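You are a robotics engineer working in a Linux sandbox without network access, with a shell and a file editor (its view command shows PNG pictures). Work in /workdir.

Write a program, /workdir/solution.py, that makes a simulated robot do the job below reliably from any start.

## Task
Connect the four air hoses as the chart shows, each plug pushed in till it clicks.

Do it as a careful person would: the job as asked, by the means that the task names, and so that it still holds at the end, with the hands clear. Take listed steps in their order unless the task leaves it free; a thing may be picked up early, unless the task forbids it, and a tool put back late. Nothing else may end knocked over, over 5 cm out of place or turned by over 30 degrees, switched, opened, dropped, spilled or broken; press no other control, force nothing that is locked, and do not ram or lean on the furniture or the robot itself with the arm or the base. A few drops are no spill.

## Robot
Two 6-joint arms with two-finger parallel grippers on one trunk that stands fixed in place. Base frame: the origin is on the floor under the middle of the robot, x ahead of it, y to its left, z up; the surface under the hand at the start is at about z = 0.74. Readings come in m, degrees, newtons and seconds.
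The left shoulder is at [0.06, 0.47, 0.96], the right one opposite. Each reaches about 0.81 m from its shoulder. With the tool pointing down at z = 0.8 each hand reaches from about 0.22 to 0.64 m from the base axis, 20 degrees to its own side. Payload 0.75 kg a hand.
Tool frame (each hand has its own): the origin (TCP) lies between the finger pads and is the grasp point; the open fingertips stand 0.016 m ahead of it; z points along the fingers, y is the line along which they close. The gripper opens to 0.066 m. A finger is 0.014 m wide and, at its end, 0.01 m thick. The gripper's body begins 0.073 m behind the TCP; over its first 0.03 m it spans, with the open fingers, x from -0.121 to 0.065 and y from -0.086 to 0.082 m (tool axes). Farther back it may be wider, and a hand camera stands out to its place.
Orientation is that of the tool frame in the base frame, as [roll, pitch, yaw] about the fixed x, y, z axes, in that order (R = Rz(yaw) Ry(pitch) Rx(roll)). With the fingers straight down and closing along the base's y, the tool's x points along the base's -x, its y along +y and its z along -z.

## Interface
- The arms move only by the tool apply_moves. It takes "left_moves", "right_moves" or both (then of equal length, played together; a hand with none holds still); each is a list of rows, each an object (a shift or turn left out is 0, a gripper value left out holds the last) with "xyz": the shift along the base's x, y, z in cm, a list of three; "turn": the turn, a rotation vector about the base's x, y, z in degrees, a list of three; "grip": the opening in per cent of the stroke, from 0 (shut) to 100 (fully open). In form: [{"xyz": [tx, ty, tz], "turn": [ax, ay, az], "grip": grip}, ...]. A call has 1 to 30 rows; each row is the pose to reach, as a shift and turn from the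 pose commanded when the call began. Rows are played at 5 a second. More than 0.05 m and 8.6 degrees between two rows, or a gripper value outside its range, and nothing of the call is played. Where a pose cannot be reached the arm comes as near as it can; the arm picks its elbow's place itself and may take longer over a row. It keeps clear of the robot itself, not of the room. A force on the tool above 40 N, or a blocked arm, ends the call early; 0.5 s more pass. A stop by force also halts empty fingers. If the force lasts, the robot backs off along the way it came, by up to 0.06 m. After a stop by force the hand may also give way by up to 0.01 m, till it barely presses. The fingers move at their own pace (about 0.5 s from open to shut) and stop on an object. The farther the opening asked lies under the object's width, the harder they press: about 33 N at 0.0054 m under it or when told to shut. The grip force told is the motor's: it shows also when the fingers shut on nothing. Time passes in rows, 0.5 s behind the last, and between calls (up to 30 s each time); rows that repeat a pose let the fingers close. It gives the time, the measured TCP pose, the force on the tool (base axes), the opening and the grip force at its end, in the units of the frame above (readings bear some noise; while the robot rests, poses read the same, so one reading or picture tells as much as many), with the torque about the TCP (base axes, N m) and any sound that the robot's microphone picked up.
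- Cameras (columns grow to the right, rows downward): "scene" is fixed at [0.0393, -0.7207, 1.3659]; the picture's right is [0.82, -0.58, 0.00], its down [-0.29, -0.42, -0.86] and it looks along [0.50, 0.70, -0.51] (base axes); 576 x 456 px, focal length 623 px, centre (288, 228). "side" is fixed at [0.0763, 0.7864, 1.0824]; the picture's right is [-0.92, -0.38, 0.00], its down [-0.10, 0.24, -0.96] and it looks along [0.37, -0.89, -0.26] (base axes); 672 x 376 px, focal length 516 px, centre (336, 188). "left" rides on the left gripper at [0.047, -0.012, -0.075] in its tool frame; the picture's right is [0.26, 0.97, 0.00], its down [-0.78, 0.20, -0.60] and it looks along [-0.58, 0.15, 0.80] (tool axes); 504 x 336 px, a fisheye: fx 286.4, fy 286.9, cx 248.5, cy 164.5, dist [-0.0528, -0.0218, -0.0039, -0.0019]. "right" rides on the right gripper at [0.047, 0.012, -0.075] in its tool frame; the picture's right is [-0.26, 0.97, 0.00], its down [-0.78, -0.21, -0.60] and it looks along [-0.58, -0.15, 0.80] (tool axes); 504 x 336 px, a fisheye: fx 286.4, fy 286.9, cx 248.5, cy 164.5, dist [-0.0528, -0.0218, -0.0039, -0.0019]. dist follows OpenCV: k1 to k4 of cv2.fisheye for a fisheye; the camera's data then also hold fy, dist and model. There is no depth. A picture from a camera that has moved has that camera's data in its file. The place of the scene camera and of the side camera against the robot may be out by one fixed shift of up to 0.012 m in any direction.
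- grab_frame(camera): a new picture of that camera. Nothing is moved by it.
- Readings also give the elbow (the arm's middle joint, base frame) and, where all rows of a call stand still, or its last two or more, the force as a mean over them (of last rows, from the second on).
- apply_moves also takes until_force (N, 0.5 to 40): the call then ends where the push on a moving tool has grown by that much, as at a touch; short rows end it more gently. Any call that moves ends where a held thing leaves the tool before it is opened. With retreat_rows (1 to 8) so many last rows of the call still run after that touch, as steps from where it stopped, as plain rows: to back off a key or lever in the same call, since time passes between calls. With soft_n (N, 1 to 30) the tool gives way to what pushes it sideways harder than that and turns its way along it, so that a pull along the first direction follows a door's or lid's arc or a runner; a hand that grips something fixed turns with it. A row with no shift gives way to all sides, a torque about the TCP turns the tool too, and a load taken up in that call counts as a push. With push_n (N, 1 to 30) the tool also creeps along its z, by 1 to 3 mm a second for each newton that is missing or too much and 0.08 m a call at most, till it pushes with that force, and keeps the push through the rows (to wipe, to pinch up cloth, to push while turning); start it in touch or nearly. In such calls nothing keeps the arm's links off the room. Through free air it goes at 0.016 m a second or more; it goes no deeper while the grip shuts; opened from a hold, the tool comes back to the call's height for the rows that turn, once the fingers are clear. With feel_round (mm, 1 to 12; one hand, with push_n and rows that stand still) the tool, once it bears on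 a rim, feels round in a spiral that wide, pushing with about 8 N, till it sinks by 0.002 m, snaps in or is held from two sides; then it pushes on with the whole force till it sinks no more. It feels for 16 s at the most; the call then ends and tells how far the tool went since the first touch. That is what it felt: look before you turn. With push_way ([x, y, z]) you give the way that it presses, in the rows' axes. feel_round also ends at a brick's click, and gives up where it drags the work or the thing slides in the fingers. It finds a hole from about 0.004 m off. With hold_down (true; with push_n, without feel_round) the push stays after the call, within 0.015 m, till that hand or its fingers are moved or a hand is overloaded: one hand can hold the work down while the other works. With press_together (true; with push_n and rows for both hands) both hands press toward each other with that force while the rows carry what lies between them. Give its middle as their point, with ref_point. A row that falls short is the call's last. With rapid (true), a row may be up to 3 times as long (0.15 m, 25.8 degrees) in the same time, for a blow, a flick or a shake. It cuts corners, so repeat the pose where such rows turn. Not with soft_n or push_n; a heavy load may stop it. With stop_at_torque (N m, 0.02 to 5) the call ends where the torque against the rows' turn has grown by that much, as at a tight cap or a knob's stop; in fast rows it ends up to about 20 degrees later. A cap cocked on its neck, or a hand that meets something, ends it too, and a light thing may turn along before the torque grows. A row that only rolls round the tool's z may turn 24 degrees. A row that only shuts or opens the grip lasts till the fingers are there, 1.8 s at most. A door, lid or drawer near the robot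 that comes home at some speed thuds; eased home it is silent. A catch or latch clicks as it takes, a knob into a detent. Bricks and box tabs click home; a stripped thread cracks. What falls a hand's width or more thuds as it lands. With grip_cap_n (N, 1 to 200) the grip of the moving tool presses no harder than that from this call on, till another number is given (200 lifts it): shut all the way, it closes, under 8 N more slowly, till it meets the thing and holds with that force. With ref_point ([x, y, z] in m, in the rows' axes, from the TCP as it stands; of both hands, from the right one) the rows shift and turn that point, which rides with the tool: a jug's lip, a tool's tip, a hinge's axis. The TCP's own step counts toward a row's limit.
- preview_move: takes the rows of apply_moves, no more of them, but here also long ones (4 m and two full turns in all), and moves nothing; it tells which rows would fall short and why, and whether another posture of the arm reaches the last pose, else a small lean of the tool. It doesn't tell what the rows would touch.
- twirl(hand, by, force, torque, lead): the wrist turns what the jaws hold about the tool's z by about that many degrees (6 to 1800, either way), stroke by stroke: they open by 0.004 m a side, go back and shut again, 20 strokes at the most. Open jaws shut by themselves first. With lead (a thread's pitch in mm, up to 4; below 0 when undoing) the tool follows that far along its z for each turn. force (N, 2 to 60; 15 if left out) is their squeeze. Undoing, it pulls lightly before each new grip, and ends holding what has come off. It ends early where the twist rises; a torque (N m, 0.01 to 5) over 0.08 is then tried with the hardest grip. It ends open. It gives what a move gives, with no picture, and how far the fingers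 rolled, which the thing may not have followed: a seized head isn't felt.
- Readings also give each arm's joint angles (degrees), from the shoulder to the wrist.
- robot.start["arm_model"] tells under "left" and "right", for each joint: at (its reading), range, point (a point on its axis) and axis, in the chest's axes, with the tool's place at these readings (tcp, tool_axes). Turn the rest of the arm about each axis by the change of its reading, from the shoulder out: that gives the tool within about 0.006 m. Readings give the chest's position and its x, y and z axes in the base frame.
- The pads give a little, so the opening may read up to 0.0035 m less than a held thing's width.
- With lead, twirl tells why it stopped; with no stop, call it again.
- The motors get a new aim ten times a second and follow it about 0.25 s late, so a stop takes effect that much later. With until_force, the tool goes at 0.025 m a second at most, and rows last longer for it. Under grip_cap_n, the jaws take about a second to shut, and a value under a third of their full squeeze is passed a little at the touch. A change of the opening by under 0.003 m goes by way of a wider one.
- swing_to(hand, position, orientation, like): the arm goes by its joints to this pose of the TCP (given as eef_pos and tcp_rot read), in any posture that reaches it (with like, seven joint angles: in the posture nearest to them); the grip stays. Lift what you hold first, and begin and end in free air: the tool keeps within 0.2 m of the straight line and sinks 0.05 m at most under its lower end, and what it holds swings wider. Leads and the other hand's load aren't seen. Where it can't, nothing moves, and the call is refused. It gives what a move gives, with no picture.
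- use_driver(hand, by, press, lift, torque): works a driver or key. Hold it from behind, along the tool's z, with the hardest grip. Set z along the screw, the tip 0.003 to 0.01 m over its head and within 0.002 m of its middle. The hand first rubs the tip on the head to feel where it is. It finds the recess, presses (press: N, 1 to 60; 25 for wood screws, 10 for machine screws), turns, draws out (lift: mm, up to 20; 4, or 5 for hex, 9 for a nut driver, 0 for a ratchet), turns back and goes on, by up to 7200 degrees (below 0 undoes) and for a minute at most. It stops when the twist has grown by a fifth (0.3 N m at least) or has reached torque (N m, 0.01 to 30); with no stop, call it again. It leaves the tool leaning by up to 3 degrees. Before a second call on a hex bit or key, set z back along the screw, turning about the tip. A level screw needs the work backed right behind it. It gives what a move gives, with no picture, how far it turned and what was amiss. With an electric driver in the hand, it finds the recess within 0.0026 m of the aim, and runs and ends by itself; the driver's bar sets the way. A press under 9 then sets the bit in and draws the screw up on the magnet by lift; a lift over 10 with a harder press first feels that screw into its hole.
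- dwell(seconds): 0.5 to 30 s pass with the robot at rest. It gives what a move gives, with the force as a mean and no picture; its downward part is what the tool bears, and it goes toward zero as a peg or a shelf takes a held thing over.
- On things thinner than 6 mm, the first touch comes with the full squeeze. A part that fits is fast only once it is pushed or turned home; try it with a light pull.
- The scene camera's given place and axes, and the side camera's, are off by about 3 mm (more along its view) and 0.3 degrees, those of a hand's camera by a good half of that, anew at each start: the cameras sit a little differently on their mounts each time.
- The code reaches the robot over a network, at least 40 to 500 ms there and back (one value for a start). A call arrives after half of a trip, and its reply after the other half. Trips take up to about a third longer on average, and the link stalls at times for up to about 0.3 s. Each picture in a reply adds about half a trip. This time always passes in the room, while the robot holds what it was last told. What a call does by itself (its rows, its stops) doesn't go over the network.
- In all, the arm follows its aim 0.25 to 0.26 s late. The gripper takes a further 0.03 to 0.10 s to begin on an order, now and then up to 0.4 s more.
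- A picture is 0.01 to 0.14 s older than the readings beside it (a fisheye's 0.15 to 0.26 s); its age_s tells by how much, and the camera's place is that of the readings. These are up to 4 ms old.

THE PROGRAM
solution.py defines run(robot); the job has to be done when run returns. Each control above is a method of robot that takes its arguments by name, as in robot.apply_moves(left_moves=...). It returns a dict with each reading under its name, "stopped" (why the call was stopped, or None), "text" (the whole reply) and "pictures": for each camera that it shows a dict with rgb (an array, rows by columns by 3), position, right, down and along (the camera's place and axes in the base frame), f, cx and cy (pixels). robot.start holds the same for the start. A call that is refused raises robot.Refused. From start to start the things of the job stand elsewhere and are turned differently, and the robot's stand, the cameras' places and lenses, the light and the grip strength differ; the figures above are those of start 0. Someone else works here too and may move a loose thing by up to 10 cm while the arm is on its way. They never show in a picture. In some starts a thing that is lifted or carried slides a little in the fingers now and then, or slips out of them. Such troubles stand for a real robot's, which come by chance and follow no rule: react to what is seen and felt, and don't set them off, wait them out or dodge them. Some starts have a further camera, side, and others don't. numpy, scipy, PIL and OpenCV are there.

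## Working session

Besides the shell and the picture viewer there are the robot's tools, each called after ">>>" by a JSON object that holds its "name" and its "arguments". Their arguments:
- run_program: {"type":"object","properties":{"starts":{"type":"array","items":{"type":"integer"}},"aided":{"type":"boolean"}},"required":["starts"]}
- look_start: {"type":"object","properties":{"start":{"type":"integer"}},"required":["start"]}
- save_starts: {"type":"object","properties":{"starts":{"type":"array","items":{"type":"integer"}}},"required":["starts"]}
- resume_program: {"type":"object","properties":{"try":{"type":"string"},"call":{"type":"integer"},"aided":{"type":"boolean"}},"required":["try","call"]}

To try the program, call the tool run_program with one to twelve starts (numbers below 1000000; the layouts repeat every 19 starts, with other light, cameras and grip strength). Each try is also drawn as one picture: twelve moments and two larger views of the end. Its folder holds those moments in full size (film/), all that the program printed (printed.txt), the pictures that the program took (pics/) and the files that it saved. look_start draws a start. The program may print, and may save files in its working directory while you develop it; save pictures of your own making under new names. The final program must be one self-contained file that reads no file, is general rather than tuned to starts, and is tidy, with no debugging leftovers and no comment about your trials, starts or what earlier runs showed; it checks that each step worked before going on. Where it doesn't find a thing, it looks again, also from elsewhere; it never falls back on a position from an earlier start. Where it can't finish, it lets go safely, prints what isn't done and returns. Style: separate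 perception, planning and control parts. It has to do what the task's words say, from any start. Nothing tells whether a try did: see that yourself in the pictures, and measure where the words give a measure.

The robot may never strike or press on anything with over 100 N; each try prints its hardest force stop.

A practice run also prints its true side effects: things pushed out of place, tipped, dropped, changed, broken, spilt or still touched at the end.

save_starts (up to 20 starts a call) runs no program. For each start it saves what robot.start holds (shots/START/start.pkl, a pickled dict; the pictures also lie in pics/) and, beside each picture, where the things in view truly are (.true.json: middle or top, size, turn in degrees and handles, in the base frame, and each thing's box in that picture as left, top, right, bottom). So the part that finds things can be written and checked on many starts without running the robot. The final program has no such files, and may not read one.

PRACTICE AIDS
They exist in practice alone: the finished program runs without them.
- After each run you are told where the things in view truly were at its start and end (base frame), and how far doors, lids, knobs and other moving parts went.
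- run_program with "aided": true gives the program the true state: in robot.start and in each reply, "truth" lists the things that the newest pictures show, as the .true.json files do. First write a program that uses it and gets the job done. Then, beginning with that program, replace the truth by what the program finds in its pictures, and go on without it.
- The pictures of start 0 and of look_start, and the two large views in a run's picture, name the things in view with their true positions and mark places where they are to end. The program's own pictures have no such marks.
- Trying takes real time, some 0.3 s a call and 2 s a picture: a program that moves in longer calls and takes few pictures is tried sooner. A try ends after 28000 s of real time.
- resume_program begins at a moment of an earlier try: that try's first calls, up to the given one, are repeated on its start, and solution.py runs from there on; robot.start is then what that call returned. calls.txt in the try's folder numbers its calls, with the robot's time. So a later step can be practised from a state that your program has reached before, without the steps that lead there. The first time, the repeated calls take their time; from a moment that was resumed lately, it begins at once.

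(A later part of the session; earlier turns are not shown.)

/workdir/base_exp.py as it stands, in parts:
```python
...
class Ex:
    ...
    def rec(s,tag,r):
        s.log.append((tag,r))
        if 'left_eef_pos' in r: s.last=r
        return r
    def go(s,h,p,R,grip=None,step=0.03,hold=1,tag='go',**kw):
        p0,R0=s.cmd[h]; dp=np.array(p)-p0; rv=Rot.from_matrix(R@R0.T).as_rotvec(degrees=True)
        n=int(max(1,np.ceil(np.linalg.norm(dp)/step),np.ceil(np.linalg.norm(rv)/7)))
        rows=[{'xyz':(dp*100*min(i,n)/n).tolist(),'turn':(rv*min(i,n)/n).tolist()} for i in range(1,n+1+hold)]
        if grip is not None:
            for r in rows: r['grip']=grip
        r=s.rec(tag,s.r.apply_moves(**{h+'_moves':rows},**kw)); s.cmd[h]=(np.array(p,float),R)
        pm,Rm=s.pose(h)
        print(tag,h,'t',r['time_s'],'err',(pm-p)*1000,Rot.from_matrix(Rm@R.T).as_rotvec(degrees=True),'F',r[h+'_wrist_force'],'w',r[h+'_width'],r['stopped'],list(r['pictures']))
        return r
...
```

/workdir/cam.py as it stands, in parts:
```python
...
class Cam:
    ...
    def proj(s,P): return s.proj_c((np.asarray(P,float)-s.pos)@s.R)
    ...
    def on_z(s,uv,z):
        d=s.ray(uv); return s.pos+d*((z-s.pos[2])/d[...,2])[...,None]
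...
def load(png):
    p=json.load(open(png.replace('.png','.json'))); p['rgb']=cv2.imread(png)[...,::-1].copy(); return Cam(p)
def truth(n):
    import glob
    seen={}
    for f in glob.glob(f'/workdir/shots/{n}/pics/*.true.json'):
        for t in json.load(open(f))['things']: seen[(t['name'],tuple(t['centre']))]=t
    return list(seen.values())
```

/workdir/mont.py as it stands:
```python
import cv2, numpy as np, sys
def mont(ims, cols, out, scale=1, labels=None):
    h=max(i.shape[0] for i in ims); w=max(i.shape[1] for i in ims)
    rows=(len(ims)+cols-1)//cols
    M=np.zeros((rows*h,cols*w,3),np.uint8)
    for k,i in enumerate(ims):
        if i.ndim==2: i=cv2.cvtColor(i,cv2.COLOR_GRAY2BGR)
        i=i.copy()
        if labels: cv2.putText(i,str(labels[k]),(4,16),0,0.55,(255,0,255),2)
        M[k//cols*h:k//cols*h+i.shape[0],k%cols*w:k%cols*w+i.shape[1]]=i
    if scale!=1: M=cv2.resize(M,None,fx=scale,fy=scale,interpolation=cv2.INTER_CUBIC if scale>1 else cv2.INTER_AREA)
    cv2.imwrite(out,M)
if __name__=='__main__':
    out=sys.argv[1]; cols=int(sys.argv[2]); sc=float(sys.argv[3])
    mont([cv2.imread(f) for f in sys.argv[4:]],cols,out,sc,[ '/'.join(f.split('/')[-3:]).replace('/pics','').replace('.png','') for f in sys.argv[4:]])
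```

>>> {"name": "run_program", "arguments": {"starts": [1,4,7], "aided": true}}

```text
start 1: the program ran to its end; ended at 86 s after 73 calls; force stops 0; side effects: none; picture: runs/003_start1/film.png
truly, at the start (base frame, m): blue air hose middle [0.261, 0.292, 0.743]; blue hose plug middle [0.286, 0.161, 0.748], turned 26.0 degrees; blue hose plug middle [0.338, 0.183, 0.748], turned 26.0 degrees; yellow air hose middle [0.375, -0.081, 0.743]; yellow hose plug middle [0.366, 0.05, 0.748], turned -1.0 degrees; yellow hose plug middle [0.422, 0.046, 0.748], turned -1.0 degrees; red air hose middle [0.426, 0.365, 0.743]; red hose plug middle [0.4, 0.234, 0.748], turned 4.0 degrees; red hose plug middle [0.456, 0.235, 0.748], turned 4.0 degrees; green air hose middle [0.44, -0.215, 0.743]; green hose plug middle [0.417, -0.084, 0.748], turned 0.0 degrees; green hose plug middle [0.473, -0.086, 0.748], turned 0.0 degrees
truly, at the end (base frame, m): blue air hose middle [0.261, 0.292, 0.743]; blue hose plug middle [0.286, 0.161, 0.748], turned 26.0 degrees; blue hose plug middle [0.338, 0.183, 0.748], turned 26.0 degrees; yellow air hose middle [0.375, -0.081, 0.743]; yellow hose plug middle [0.366, 0.05, 0.748], turned -1.0 degrees; yellow hose plug middle [0.422, 0.046, 0.748], turned -1.0 degrees; red air hose middle [0.426, 0.365, 0.743]; red hose plug middle [0.4, 0.234, 0.748], turned 4.0 degrees; red hose plug middle [0.456, 0.235, 0.748], turned 4.0 degrees; green air hose middle [0.44, -0.215, 0.743]; green hose plug middle [0.417, -0.084, 0.748], turned 0.0 degrees; green hose plug middle [0.473, -0.086, 0.748], turned 0.0 degrees
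] [ 0.0025  1.4063 -0.285 ] F [6.4, -7.4, -7.4] w 0.0658 None []
go left t 28.9 err [-1.2  3.9 -4.4] [0.3505 0.9796 0.1041] F [5.2, -6.2, -5.4] w 0.0658 None []
go left t 32.7 err [-1.6  4.3 -0.2] [ 0.5916 -0.4682 -0.3957] F [-3.1, 11.1, 1.9] w 0.0658 None []
go left t 34.8 err [-1.6  3.1 -2.5] [ 0.6063 -0.1123  0.0727] F [0.2, -1.0, -0.1] w 0.0658 None []
go left t 37.2 err [-2.9  3.5 -8.2] [0.7831 0.4973 0.0466] F [6.5, -8.0, -5.0] w 0.0658 None []
go left t 39.1 err [-2.8  2.7 -4.7] [0.2605 0.5    0.1489] F [6.9, -5.6, -5.6] w 0.0658 None []
go left t 41.7 err [-1.9  4.4 -4.4] [ 0.5     0.3    -0.0013] F [-2.1, 3.0, -4.3] w 0.0658 None []
go left t 43.8 err [-0.3  0.9  1.5] [-0.394   0.2    -0.0688] F [6.7, -5.4, 2.1] w 0.0658 None []
go right t 46.3 err [-1.  -3.6  3.9] [ 0.1994 -0.1998  0.1178] F [-4.9, -7.5, -3.9] w 0.066 None []
go right t 48.7 err [-3.2 -4.8  2.6] [0.1878 0.1003 0.2682] F [-2.1, -5.3, 0.4] w 0.066 None []
go right t 51.4 err [-1.9 -2.3  0.9] [0.0899 0.5002 0.2419] F [5.3, 7.3, -2.5] w 0.066 None []
go right t 53.4 err [-4.1 -3.5  4.4] [0.6097 0.2669 0.2388] F [-4.9, -3.4, 2.7] w 0.066 None []
go right t 55.5 err [-3.7 -3.7  2.7] [0.2816 0.1012 0.6024] F [-5.1, -8.4, 0.7] w 0.066 None []
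go right t 57.7 err [-2.8 -4.   1.4] [0.1875 0.101  0.6682] F [-5.8, -10.1, 0.7] w 0.066 None []
go right t 59.6 err [-3.8 -2.9 -6.6] [-0.3211  0.2879  0.2769] F [3.9, 7.5, -1.4] w 0.066 None []
go right t 61.8 err [-1.7 -4.9  1.1] [0.3466 0.2003 0.2994] F [-5.0, -10.4, 2.1] w 0.066 None []
go right t 63.5 err [-2.8 -7.2 -9.6] [-0.9577  0.3925  0.3533] F [5.8, 11.4, -6.1] w 0.066 None []
go right t 66.1 err [-3.5 -3.8 -4.9] [-0.3153  1.2442  0.2066] F [5.9, 8.2, -5.6] w 0.066 None []
go right t 68.4 err [-3.7 -3.2 -3.7] [-0.0687  1.7391  0.5077] F [3.1, 4.5, -6.2] w 0.066 None []
go right t 70.5 err [-1.9 -4.6 -1.7] [-0.3205  1.1756  0.5939] F [5.7, 6.6, -5.2] w 0.066 None []
go right t 74.2 err [-1.1 -5.   2.8] [-0.4452 -0.7822  0.7   ] F [-3.9, -10.9, 0.7] w 0.066 None []
go right t 76.4 err [-1.8 -2.7  0.9] [ 0.0434 -0.4872  0.0036] F [3.3, 4.6, 1.4] w 0.066 None []
go right t 78.7 err [-3.4 -3.1 -4.2] [-0.1756  0.6995  0.2011] F [6.3, 7.3, -5.5] w 0.066 None []
go right t 80.7 err [-3.4 -2.4 -0.9] [0.1732 0.7002 0.1989] F [6.8, 5.8, -4.7] w 0.066 None []
go right t 83.2 err [-2.3 -3.6 -0.1] [-0.1     0.2     0.0002] F [-1.1, -2.0, -3.7] w 0.066 None []
go right t 85.4 err [-0.2  0.9  4.7] [0.985  0.1    0.1728] F [5.7, 5.7, 1.0] w 0.066 None []

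start 4: the program ran to its end; ended at 80 s after 73 calls; force stops 0; side effects: none; picture: runs/003_start4/film.png
truly, at the start (base frame, m): blue air hose middle [0.28, 0.17, 0.743]; blue hose plug middle [0.268, 0.037, 0.748], turned 10.0 degrees; blue hose plug middle [0.324, 0.044, 0.748], turned 10.0 degrees; yellow air hose middle [0.254, -0.287, 0.743]; yellow hose plug middle [0.276, -0.156, 0.748], turned -20.0 degrees; yellow hose plug middle [0.328, -0.176, 0.748], turned -19.0 degrees; red air hose middle [0.359, 0.1, 0.743]; red hose plug middle [0.34, -0.036, 0.748], turned 20.0 degrees; red hose plug middle [0.394, -0.02, 0.748], turned 20.0 degrees; green air hose middle [0.435, -0.395, 0.743]; green hose plug middle [0.374, -0.277, 0.748], turned 18.0 degrees; green hose plug middle [0.428, -0.262, 0.748], turned 18.0 degrees
truly, at the end (base frame, m): blue air hose middle [0.28, 0.17, 0.743]; blue hose plug middle [0.268, 0.037, 0.748], turned 10.0 degrees; blue hose plug middle [0.324, 0.044, 0.748], turned 10.0 degrees; yellow air hose middle [0.254, -0.287, 0.743]; yellow hose plug middle [0.276, -0.156, 0.748], turned -20.0 degrees; yellow hose plug middle [0.328, -0.176, 0.748], turned -19.0 degrees; red air hose middle [0.359, 0.1, 0.743]; red hose plug middle [0.34, -0.036, 0.748], turned 20.0 degrees; red hose plug middle [0.394, -0.02, 0.748], turned 20.0 degrees; green air hose middle [0.435, -0.395, 0.743]; green hose plug middle [0.374, -0.277, 0.748], turned 18.0 degrees; green hose plug middle [0.428, -0.262, 0.748], turned 18.0 degrees
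58 None []
go left t 26.2 err [-1.5  3.3 -0.8] [ 0.0361  1.5096 -0.4402] F [6.9, -7.4, -4.9] w 0.0658 None []
go left t 29.8 err [-0.9  5.4  2.2] [ 0.4473 -0.781  -0.4   ] F [-3.7, 12.6, 0.2] w 0.0658 None []
go left t 31.8 err [-2.9  3.9 -1.9] [ 0.7374 -0.1522  0.1077] F [4.8, -7.5, -0.5] w 0.0658 None []
go left t 34.0 err [-3.6  3.3 -4. ] [ 0.0018  0.7    -0.3   ] F [6.1, -6.8, -6.1] w 0.0658 None []
go left t 35.8 err [-3.2  0.7  1.2] [-0.0863  0.7001 -0.1495] F [7.5, -6.5, -4.8] w 0.0658 None []
go left t 38.2 err [-4.2  1.8  0.5] [-0.0998  0.2001 -0.0998] F [-3.3, 3.8, -4.8] w 0.0658 None []
go left t 40.2 err [-0.8 -2.7  6.7] [-0.8868  0.1992 -0.0547] F [6.8, -5.4, 1.9] w 0.0658 None []
go right t 42.6 err [-0.4 -2.1 -0.5] [-0.2991 -0.2997 -0.1269] F [-4.7, -8.5, -3.0] w 0.0659 None []
go right t 44.8 err [-0.9 -4.5 -0.7] [-0.5638 -0.001  -0.0052] F [-2.5, -6.5, 0.7] w 0.0659 None []
go right t 47.4 err [-3.2 -1.8 -1.7] [-0.181   0.3003 -0.284 ] F [5.9, 7.8, -1.7] w 0.0659 None []
go right t 49.4 err [-6.  -5.   0.5] [ 0.0652  0.1208 -0.2659] F [-5.7, -3.3, 2.3] w 0.0659 None []
go right t 51.3 err [-2.9 -4.  -0.8] [ 0.0939 -0.1     0.0343] F [-5.2, -7.8, 0.2] w 0.0659 None []
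go right t 53.4 err [-1.8 -4.9 -3.1] [-0.1867 -0.4005  0.2309] F [-6.9, -10.2, 0.2] w 0.0659 None []
go right t 55.1 err [-2.3 -2.9 -8.2] [-1.003   0.1689  0.0516] F [3.9, 6.5, -0.8] w 0.0659 None []
go right t 57.1 err [-3.  -5.6 -3. ] [-0.2594 -0.1007  0.1498] F [-6.3, -10.9, 2.3] w 0.0659 None []
go right t 58.7 err [ -4.7  -7.3 -13.7] [-1.4752  0.1884  0.0525] F [5.0, 11.4, -5.9] w 0.0659 None []
go right t 61.1 err [-3.9 -3.9 -8.3] [-0.5907  0.6851 -0.0415] F [6.5, 7.8, -5.1] w 0.0659 None []
go right t 63.3 err [-3.4 -2.6 -7.2] [-0.3023  1.2445  0.4579] F [4.4, 5.9, -5.9] w 0.0659 None []
go right t 65.2 err [-1.2 -3.6 -4.5] [-0.3681  0.65    0.0484] F [6.4, 5.2, -5.5] w 0.0659 None []
go right t 68.8 err [-2.2 -5.3 -0.8] [-0.6901 -0.6425  0.4952] F [-2.7, -10.4, 1.1] w 0.0659 None []
go right t 70.9 err [-3.  -2.8 -2. ] [-0.4632 -0.425  -0.2694] F [2.6, 3.0, 2.4] w 0.0659 None []
go right t 73.0 err [-3.8 -4.3 -8. ] [-0.5233  0.6986  0.0032] F [7.3, 5.7, -5.3] w 0.0659 None []
go right t 74.8 err [-3.1 -2.8 -4.4] [-0.1744  0.6998  0.0011] F [7.2, 6.0, -5.0] w 0.0659 None []
go right t 77.2 err [-1.5 -2.6 -3.5] [-0.6     0.0005 -0.1   ] F [-2.6, -2.3, -3.6] w 0.0659 None []
go right t 79.2 err [-2.1  1.6  2.2] [ 0.394  -0.0993  0.2698] F [5.6, 5.2, 0.6] w 0.0659 None []

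start 7: the program ran to its end; ended at 107 s after 73 calls; force stops 0; side effects: none; picture: runs/003_start7/film.png
truly, at the start (base frame, m): blue air hose middle [0.394, 0.172, 0.745]; blue hose plug middle [0.41, 0.039, 0.748], turned 27.0 degrees; blue hose plug middle [0.458, 0.058, 0.748], turned 24.0 degrees; yellow air hose middle [0.335, -0.211, 0.743]; yellow hose plug middle [0.286, -0.087, 0.748], turned 13.0 degrees; yellow hose plug middle [0.341, -0.078, 0.748], turned 12.0 degrees; red air hose middle [0.368, 0.197, 0.744]; red hose plug middle [0.308, 0.077, 0.748], turned -9.0 degrees; red hose plug middle [0.363, 0.065, 0.748], turned -21.0 degrees; green air hose middle [0.417, -0.286, 0.761]; green hose plug middle [0.415, -0.156, 0.748], turned -178.0 degrees; green hose plug middle [0.472, -0.168, 0.748], turned 161.0 degrees
truly, at the end (base frame, m): blue air hose middle [0.394, 0.172, 0.745]; blue hose plug middle [0.41, 0.039, 0.748], turned 27.0 degrees; blue hose plug middle [0.458, 0.058, 0.748], turned 24.0 degrees; yellow air hose middle [0.335, -0.211, 0.743]; yellow hose plug middle [0.286, -0.087, 0.748], turned 13.0 degrees; yellow hose plug middle [0.341, -0.078, 0.748], turned 12.0 degrees; red air hose middle [0.368, 0.197, 0.744]; red hose plug middle [0.308, 0.077, 0.748], turned -9.0 degrees; red hose plug middle [0.363, 0.065, 0.748], turned -21.0 degrees; green air hose middle [0.417, -0.286, 0.761]; green hose plug middle [0.415, -0.156, 0.748], turned -178.0 degrees; green hose plug middle [0.472, -0.168, 0.748], turned 161.0 degrees
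024] F [6.0, -7.6, -6.5] w 0.0662 None []
go left t 35.5 err [-1.4  4.9 -3.6] [ 0.4712  1.3053 -0.3927] F [5.5, -6.5, -5.2] w 0.0662 None []
go left t 39.8 err [-1.7  5.9  0.1] [ 0.6401 -0.5561 -0.5954] F [-3.5, 11.5, 0.9] w 0.0662 None []
go left t 42.6 err [-1.1  2.8  1.3] [ 0.3306 -0.3867 -0.1654] F [2.9, -3.8, 3.1] w 0.0662 None []
go left t 45.5 err [-4.5  2.5 -5.8] [ 0.4354  0.4989 -0.0519] F [7.6, -8.4, -5.2] w 0.0662 None []
go left t 48.1 err [-3.6  2.5 -2.8] [ 0.1741  0.4998 -0.0008] F [7.3, -6.2, -5.0] w 0.0662 None []
go left t 51.2 err [-1.9  3.3 -2.8] [0.1997 0.1005 0.2998] F [-2.8, 2.4, -3.3] w 0.0662 None []
go left t 53.9 err [-0.6  0.2  0.3] [-0.2952  0.1008 -0.3518] F [5.9, -5.4, 1.8] w 0.0662 None []
go right t 56.7 err [ 0.  -2.2  1.8] [-0.  -0.3  0. ] F [-5.5, -8.6, -3.8] w 0.0658 None []
go right t 59.6 err [-2.7 -4.6 -0.2] [-0.5638 -0.0015  0.0948] F [-4.9, -10.0, 1.4] w 0.0658 None []
go right t 63.0 err [-2.2 -1.7  0.1] [0.0908 0.4    0.0419] F [6.4, 8.9, -1.9] w 0.0658 None []
go right t 65.5 err [-4.9 -4.   0.7] [0.3509 0.5081 0.1694] F [-6.8, -3.7, 2.3] w 0.0658 None []
go right t 68.3 err [-3.9 -3.8  1.1] [0.1875 0.2005 0.3681] F [-7.2, -9.1, 1.4] w 0.0658 None []
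go right t 71.0 err [-2.7 -5.5 -0.2] [-0.1869 -0.2008  0.4313] F [-8.0, -11.7, 0.5] w 0.0658 None []
go right t 73.6 err [-2.8 -1.2 -4.9] [-0.2628 -0.0207  0.0082] F [4.1, 6.3, 0.7] w 0.0658 None []
go right t 76.3 err [-1.4 -4.3 -1. ] [0.0866 0.0001 0.15  ] F [-6.4, -12.5, 2.0] w 0.0658 None []
go right t 78.7 err [ -2.5  -4.7 -10.5] [-1.1298  0.2911  0.2529] F [7.4, 13.3, -6.0] w 0.0658 None []
go right t 81.8 err [-1.2 -2.5 -5.1] [-0.575   0.8182  0.2   ] F [7.4, 9.2, -6.0] w 0.0658 None []
go right t 84.8 err [-1.6 -1.8 -3.3] [0.0747 1.5708 0.3686] F [6.1, 5.8, -7.1] w 0.0658 None []
go right t 87.4 err [-0.3 -3.1 -2. ] [-0.0298  1.0492  0.0452] F [6.7, 6.0, -6.5] w 0.0658 None []
go right t 91.8 err [-0.8 -4.5  1.7] [-0.3958 -0.6953  0.7   ] F [-4.6, -12.7, 1.6] w 0.0658 None []
go right t 94.5 err [-0.5 -2.9  0.6] [-0.1687 -0.4799  0.0346] F [3.1, 6.3, 1.6] w 0.0658 None []
go right t 97.5 err [-1.8 -1.  -3.9] [-0.2622  0.5993  0.1514] F [7.6, 7.7, -5.7] w 0.0658 None []
go right t 100.1 err [ 0.1 -1.1 -2.5] [0.0863 0.6001 0.1495] F [8.0, 6.6, -5.2] w 0.0658 None []
go right t 103.2 err [-1.4 -1.2  0.7] [-0.1    -0.1    -0.0001] F [-4.7, -5.3, -3.7] w 0.0658 None []
go right t 105.9 err [0.1 1.4 5. ] [ 0.4927  0.0991 -0.1136] F [7.1, 5.0, 1.8] w 0.0658 None []
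```

```bash
cd /workdir; python3 mont.py v/a.png 4 0.9 $(ls runs/003_start1/pics/*left.png | tail -16)
```

```text
(no output)
```

View /workdir/v/a.png

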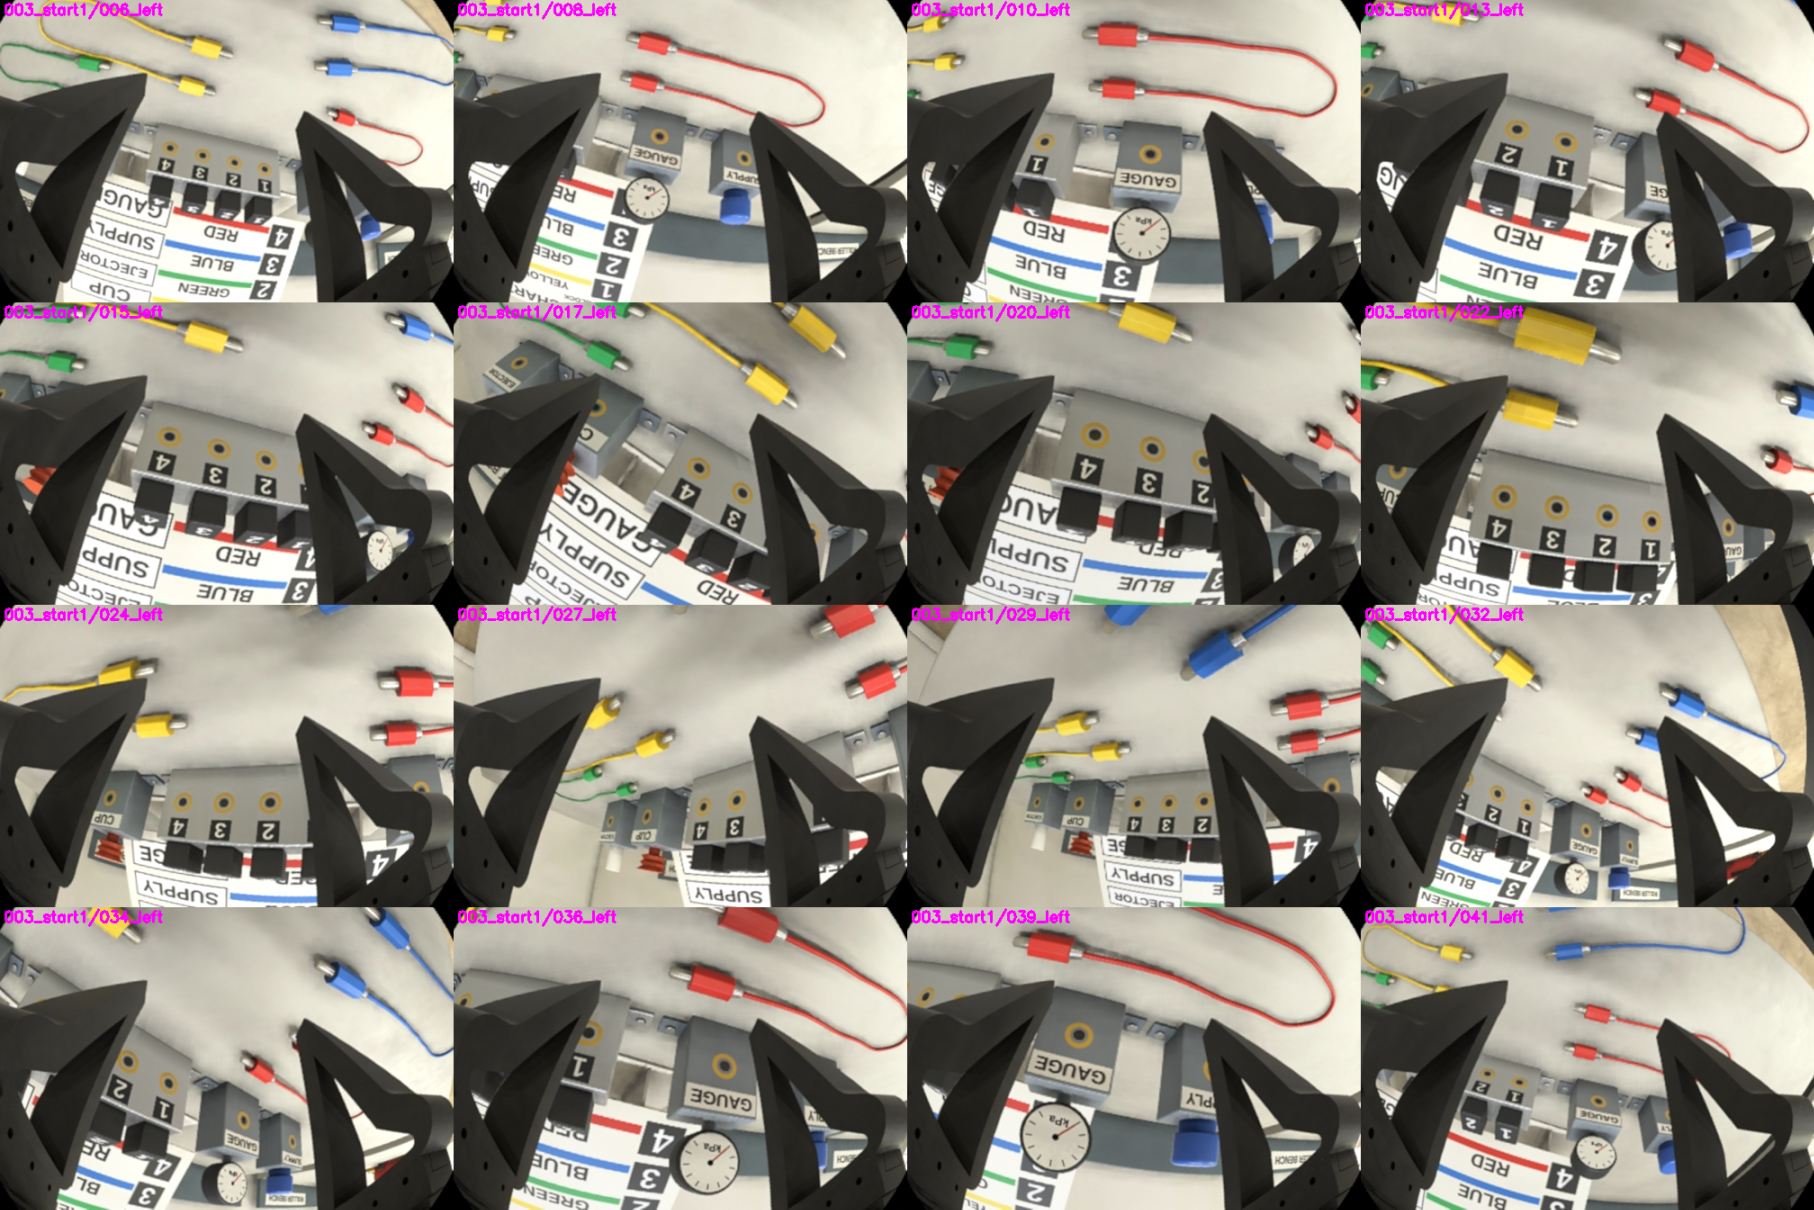

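```bash
cd /workdir; cat > an1.py <<'E'
from cam import *
from mont import mont
from scipy.optimize import least_squares
from scipy.spatial.transform import Rotation as Rot
import copy
np.set_printoptions(precision=4,suppress=True,linewidth=160)
def pics(run):
    L=pickle.load(open(f'/workdir/runs/{run}/log.pkl','rb')); out=[]; last=None
    for tag,r in L:
        if 'left_eef_pos' in r: last=r
        for c,p in r['pictures'].items():
            if c in('left','right'): out.append((c,Cam(p),last))
    return out
def brass(rgb):
    f=rgb.astype(np.float32)
    return (f[...,0]-f[...,2])/(f.sum(-1)/3+20)
def rectify(c,img,O,U,V,us,vs):
    P=O+us[None,:,None]*U+vs[:,None,None]*V
    uv=c.proj(P).astype(np.float32)
    return cv2.remap(img,uv[...,0],uv[...,1],cv2.INTER_CUBIC),uv
def rings(c):
    b=brass(c.rgb); res=[]
    us=np.arange(0.6,-0.6,-0.001); vs=np.arange(0.88,0.68,-0.001)
    R,uv=rectify(c,b,np.array([0.53,0,0]),np.array([0,1,0]),np.array([0,0,1]),us,vs)
    best=np.zeros(R.shape,np.float32)
    for s in (0.65,0.8,1,1.25,1.5):
        n=int(14*s); y,x=np.mgrid[-n:n+1,-n:n+1]; r=np.hypot(x,y)/s
        T=cv2.GaussianBlur(((r<9.5)&(r>5.5)).astype(np.float32),(0,0),1.2)
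        m=cv2.matchTemplate(cv2.copyMakeBorder(R,n,n,n,n,0),T,cv2.TM_CCOEFF_NORMED)
        a=cv2.matchTemplate(cv2.copyMakeBorder(R,n,n,n,n,0),T-T.mean(),cv2.TM_CCORR)/((T-T.mean())**2).sum()
        m[a<0.15]=0
        best=np.maximum(best,m)
    pk=(best==cv2.dilate(best,np.ones((15,15))))&(best>0.6)
    return [(uv[i,j],best[i,j]) for i,j in zip(*np.nonzero(pk))]
if __name__=='__main__':
    ims=[]
    for h,c,r in pics('003_start1')[:20]:
        im=c.rgb[...,::-1].copy()
        for uv,s in rings(c):
            cv2.circle(im,tuple(np.round(uv).astype(int)),3,(255,0,255),-1); cv2.putText(im,'%.2f'%s,tuple(np.round(uv).astype(int)-10),0,0.4,(255,0,0),1)
        ims.append(im)
    mont(ims,4,'v/a.png',0.9)
E
python3 an1.py
```

```text
(no output)
```

View /workdir/v/a.png

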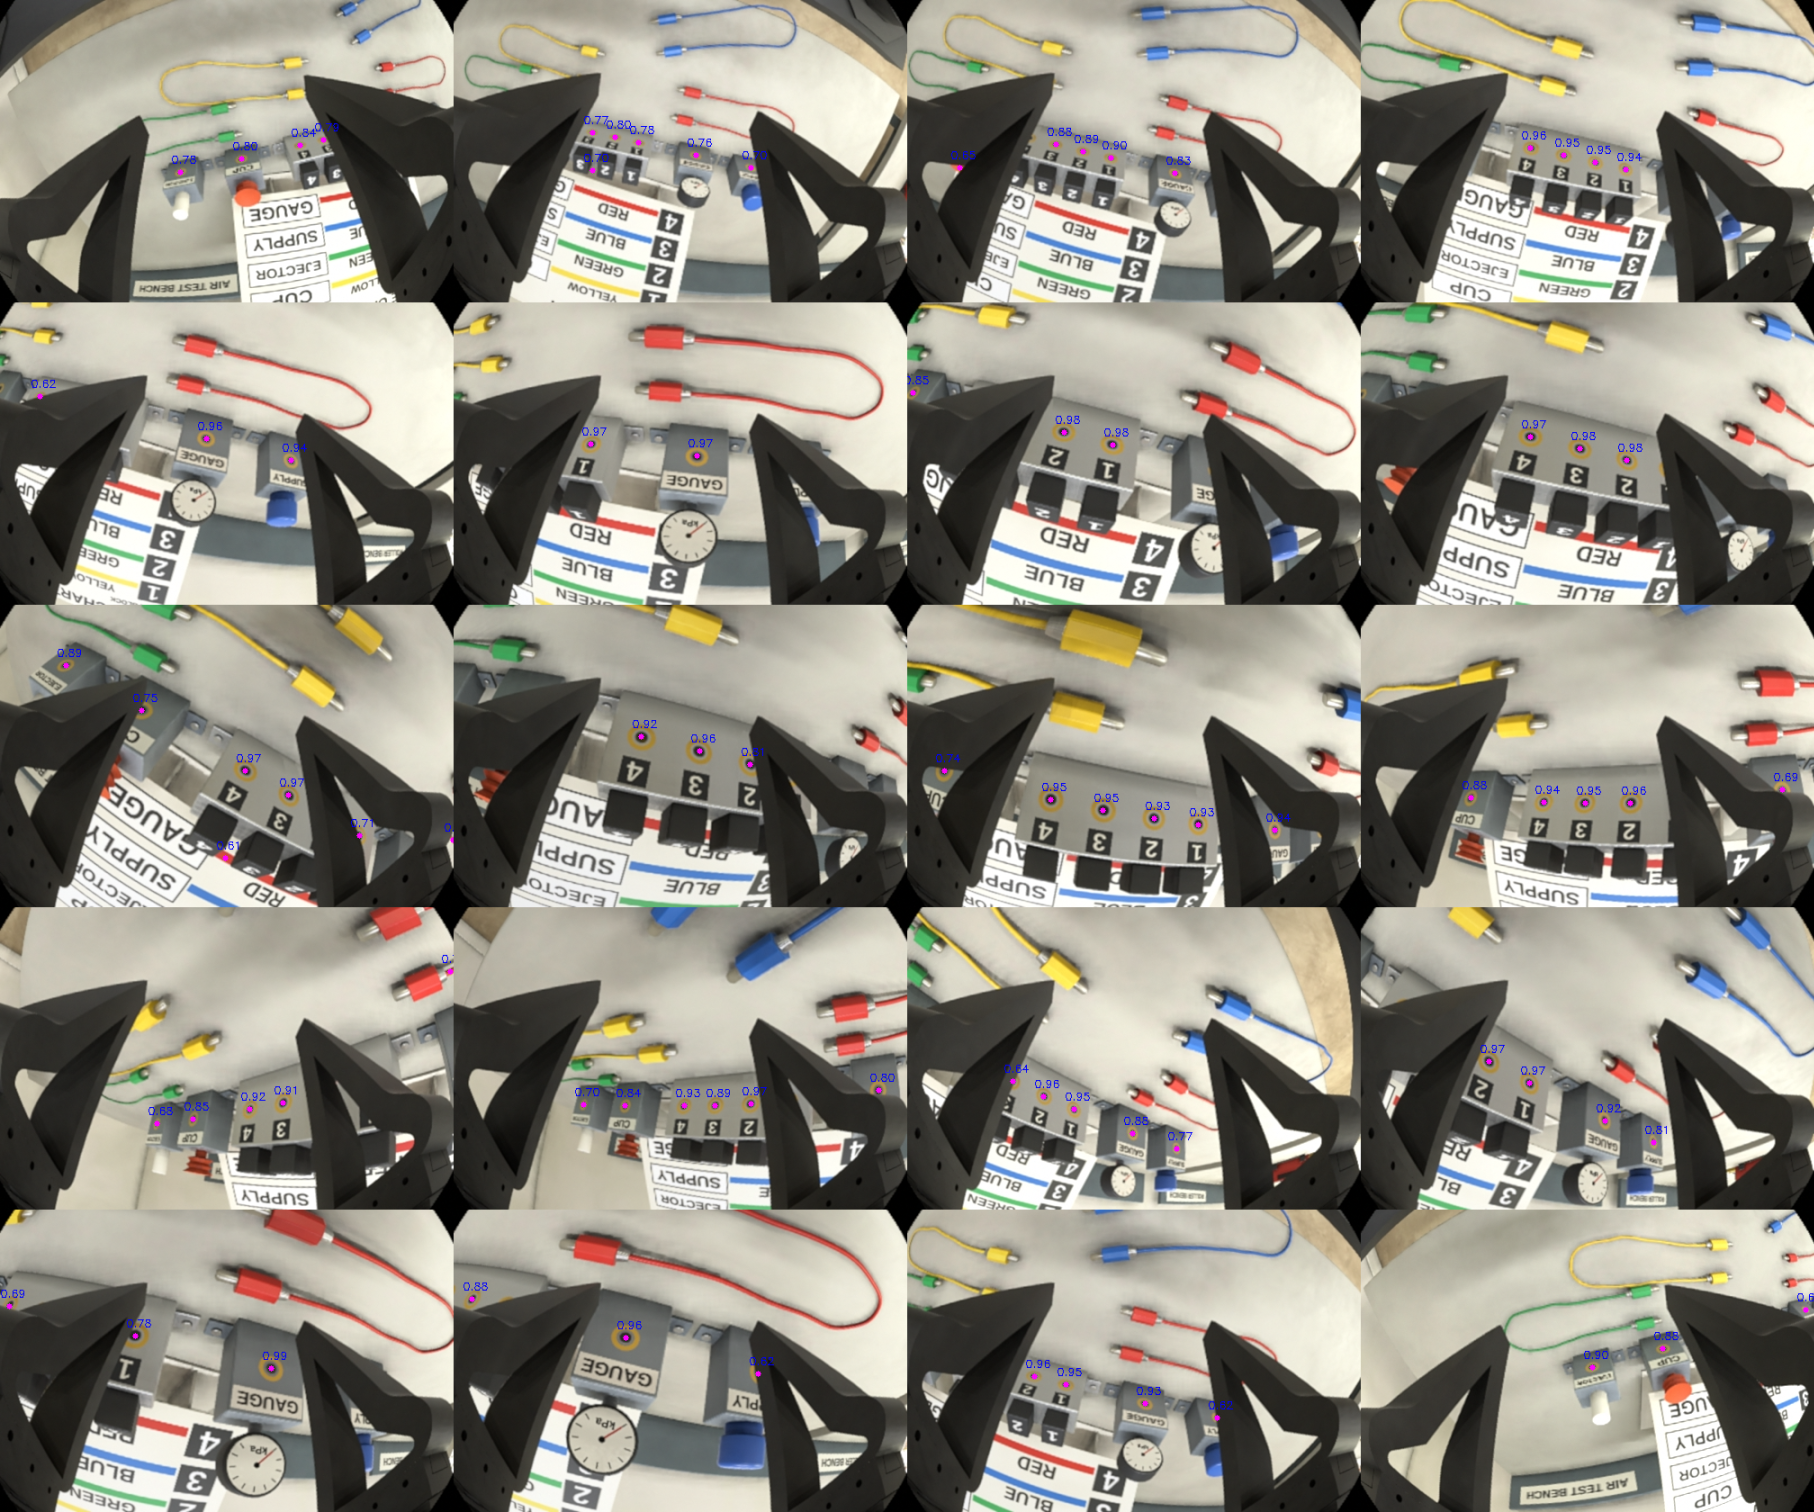

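```bash
cd /workdir; cat > an2.py <<'E'
from an1 import *
PY=np.array([0.29,0.175,0.0675,0.0225,-0.0225,-0.0675,-0.175,-0.29])
def moved(c,x):
    d=copy.copy(c); d.R=Rot.from_rotvec(x[3:]).as_matrix()@c.R; d.pos=c.pos+x[:3]; return d
def ports(F,z=0.785): return np.stack([F[0]-PY*np.sin(F[2]),F[1]+PY*np.cos(F[2]),PY*0+z],1)
def coarse(P):
    pts=[]
    for h,c,r in P:
        if c.pos[2]<0.95: continue
        pts+= [c.on_z(uv,0.785)[:2] for uv,s in rings(c) if s>0.72]
    pts=np.array(pts); best=None
    for x in np.arange(0.45,0.65,0.005):
        for y in np.arange(-0.2,0.2,0.005):
            for a in np.radians([-6,-3,0,3,6]):
                d=np.linalg.norm(ports((x,y,a))[None,:,:2]-pts[:,None],axis=2).min(1)
                s=np.exp(-(d/0.015)**2).sum()
                if best is None or s>best[0]: best=(s,x,y,a)
    return np.array(best[1:])
def blobs(c):
    f=c.rgb.astype(np.float32); g=np.median(f.reshape(-1,3)[f.sum(-1).ravel()>330],axis=0); f=f*(g.mean()/g)
    R,G,B=f[...,0],f[...,1],f[...,2]
    return {'red':R-np.maximum(G,B),'blue':B-R,'green':G-np.maximum(R,B),'yellow':np.minimum(R,G)-B},f.max(-1)
if __name__=='__main__':
  out={}
  for run,n in (('003_start1',1),('003_start4',4),('003_start7',7)):
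    P=pics(run); F=coarse(P); print(run,F)
    T=[t for t in truth(n) if 'plug' in t['name']]
    obs=[]
    for h,c,r in P:
        ch,mx=blobs(c); O=[]
        for t in T:
            k=t['name'].split()[0]; m=(ch[k]/(mx+10)>0.35).astype(np.uint8)
            dist=np.linalg.norm(t['centre']-c.pos); u=c.proj(t['centre'])
            if not(10<u[0]<494 and 10<u[1]<326): continue
            rad=286*0.0085/dist
            dt=cv2.distanceTransform(m,cv2.DIST_L2,5); nn,lab,st,ce=cv2.connectedComponentsWithStats((dt>0.6*rad).astype(np.uint8))
            if nn<2: continue
            d=np.linalg.norm(ce[1:]-u,axis=1); j=d.argmin()
            if d[j]<32 and np.sort(np.r_[d,999])[1]>1.3*d[j]: O.append((np.array(t['centre']),ce[1+j]))
        obs.append((O,[uv for uv,s in rings(c) if s>0.8]))
    X=[np.zeros(6) for _ in P]
    for it in range(4):
        pp=[]
        for i,(h,c,r) in enumerate(P):
            O,RG=obs[i]
            def res(x,wr):
                d=moved(c,x); e=[x[:3]/0.01,x[3:]/0.06]
                e+=[(d.proj(p)-u)/2 for p,u in O]
                if RG:
                    pr=d.proj(ports(F))
                    for u in RG: k=np.linalg.norm(pr-u,axis=1).argmin(); e.append((pr[k]-u)*wr)
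                return np.concatenate(e)
            X[i]=least_squares(res,X[i],args=([0,0.2,0.4,0.6][it],),loss='soft_l1',x_scale=0.01).x
            if len(O)>=4: pp+=[(moved(c,X[i]),u) for u in RG]
        def rf(z):
            e=[]
            for d,u in pp: pr=d.proj(ports(z[:3],z[3])); k=np.linalg.norm(pr-u,axis=1).argmin(); e.append(pr[k]-u)
            return np.concatenate(e)
        z=least_squares(rf,np.r_[F,0.785],loss='cauchy',f_scale=3,x_scale=0.01).x; F=z[:3]; print(z,np.median(np.abs(rf(z))))
    out[run]=(F,X)
  pickle.dump(out,open('init.pkl','wb'))
E
python3 an2.py; python3 - <<'E'
import sys; sys.path.insert(0,'/workdir')
from an2 import *
out=pickle.load(open('/workdir/init.pkl','rb'))
F,X=out['003_start1'];P=pics('003_start1');ims=[]
for i in (3,7,9,10,16,17,25,27,33,34):
    d=moved(P[i][1],X[i])
    U=np.array([-np.sin(F[2]),np.cos(F[2]),0])
    im,_=rectify(d,d.rgb[...,::-1].copy(),np.array([F[0],F[1],0.785]),U,np.array([0,0,1]),np.arange(0.34,-0.34,-0.0004),np.arange(0.045,-0.055,-0.0004)); ims.append(im)
mont(ims[:7],1,'/workdir/v/a.png')
E
```

```text
003_start1 [0.52 0.1  0.  ]
[0.5078 0.1005 0.0098 0.7767] 1.2513901739034026
[0.5071 0.1001 0.0151 0.7799] 1.1612028806591468
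[0.5071 0.1    0.0147 0.7827] 0.8229019538810434
[0.5072 0.0999 0.0134 0.7839] 0.4968196230665711
003_start4 [ 0.5  -0.11  0.  ]
[ 0.5072 -0.1     0.0044  0.7743] 1.2419822008574926
[ 0.5059 -0.0997 -0.0073  0.7811] 1.1734670409822456
[ 0.5064 -0.0995 -0.0082  0.7833] 0.7037430645567326
[ 0.507  -0.0995 -0.0067  0.784 ] 0.5441483855622948
003_start7 [0.505 0.04  0.   ]
[ 0.5106  0.0499 -0.0097  0.776 ] 1.328080157979585
[ 0.5103  0.0502 -0.0112  0.7809] 1.0890649098762282
[ 0.5098  0.0501 -0.0095  0.7835] 0.7085818572866458
[ 0.5094  0.05   -0.0082  0.7843] 0.5395164204530545
```

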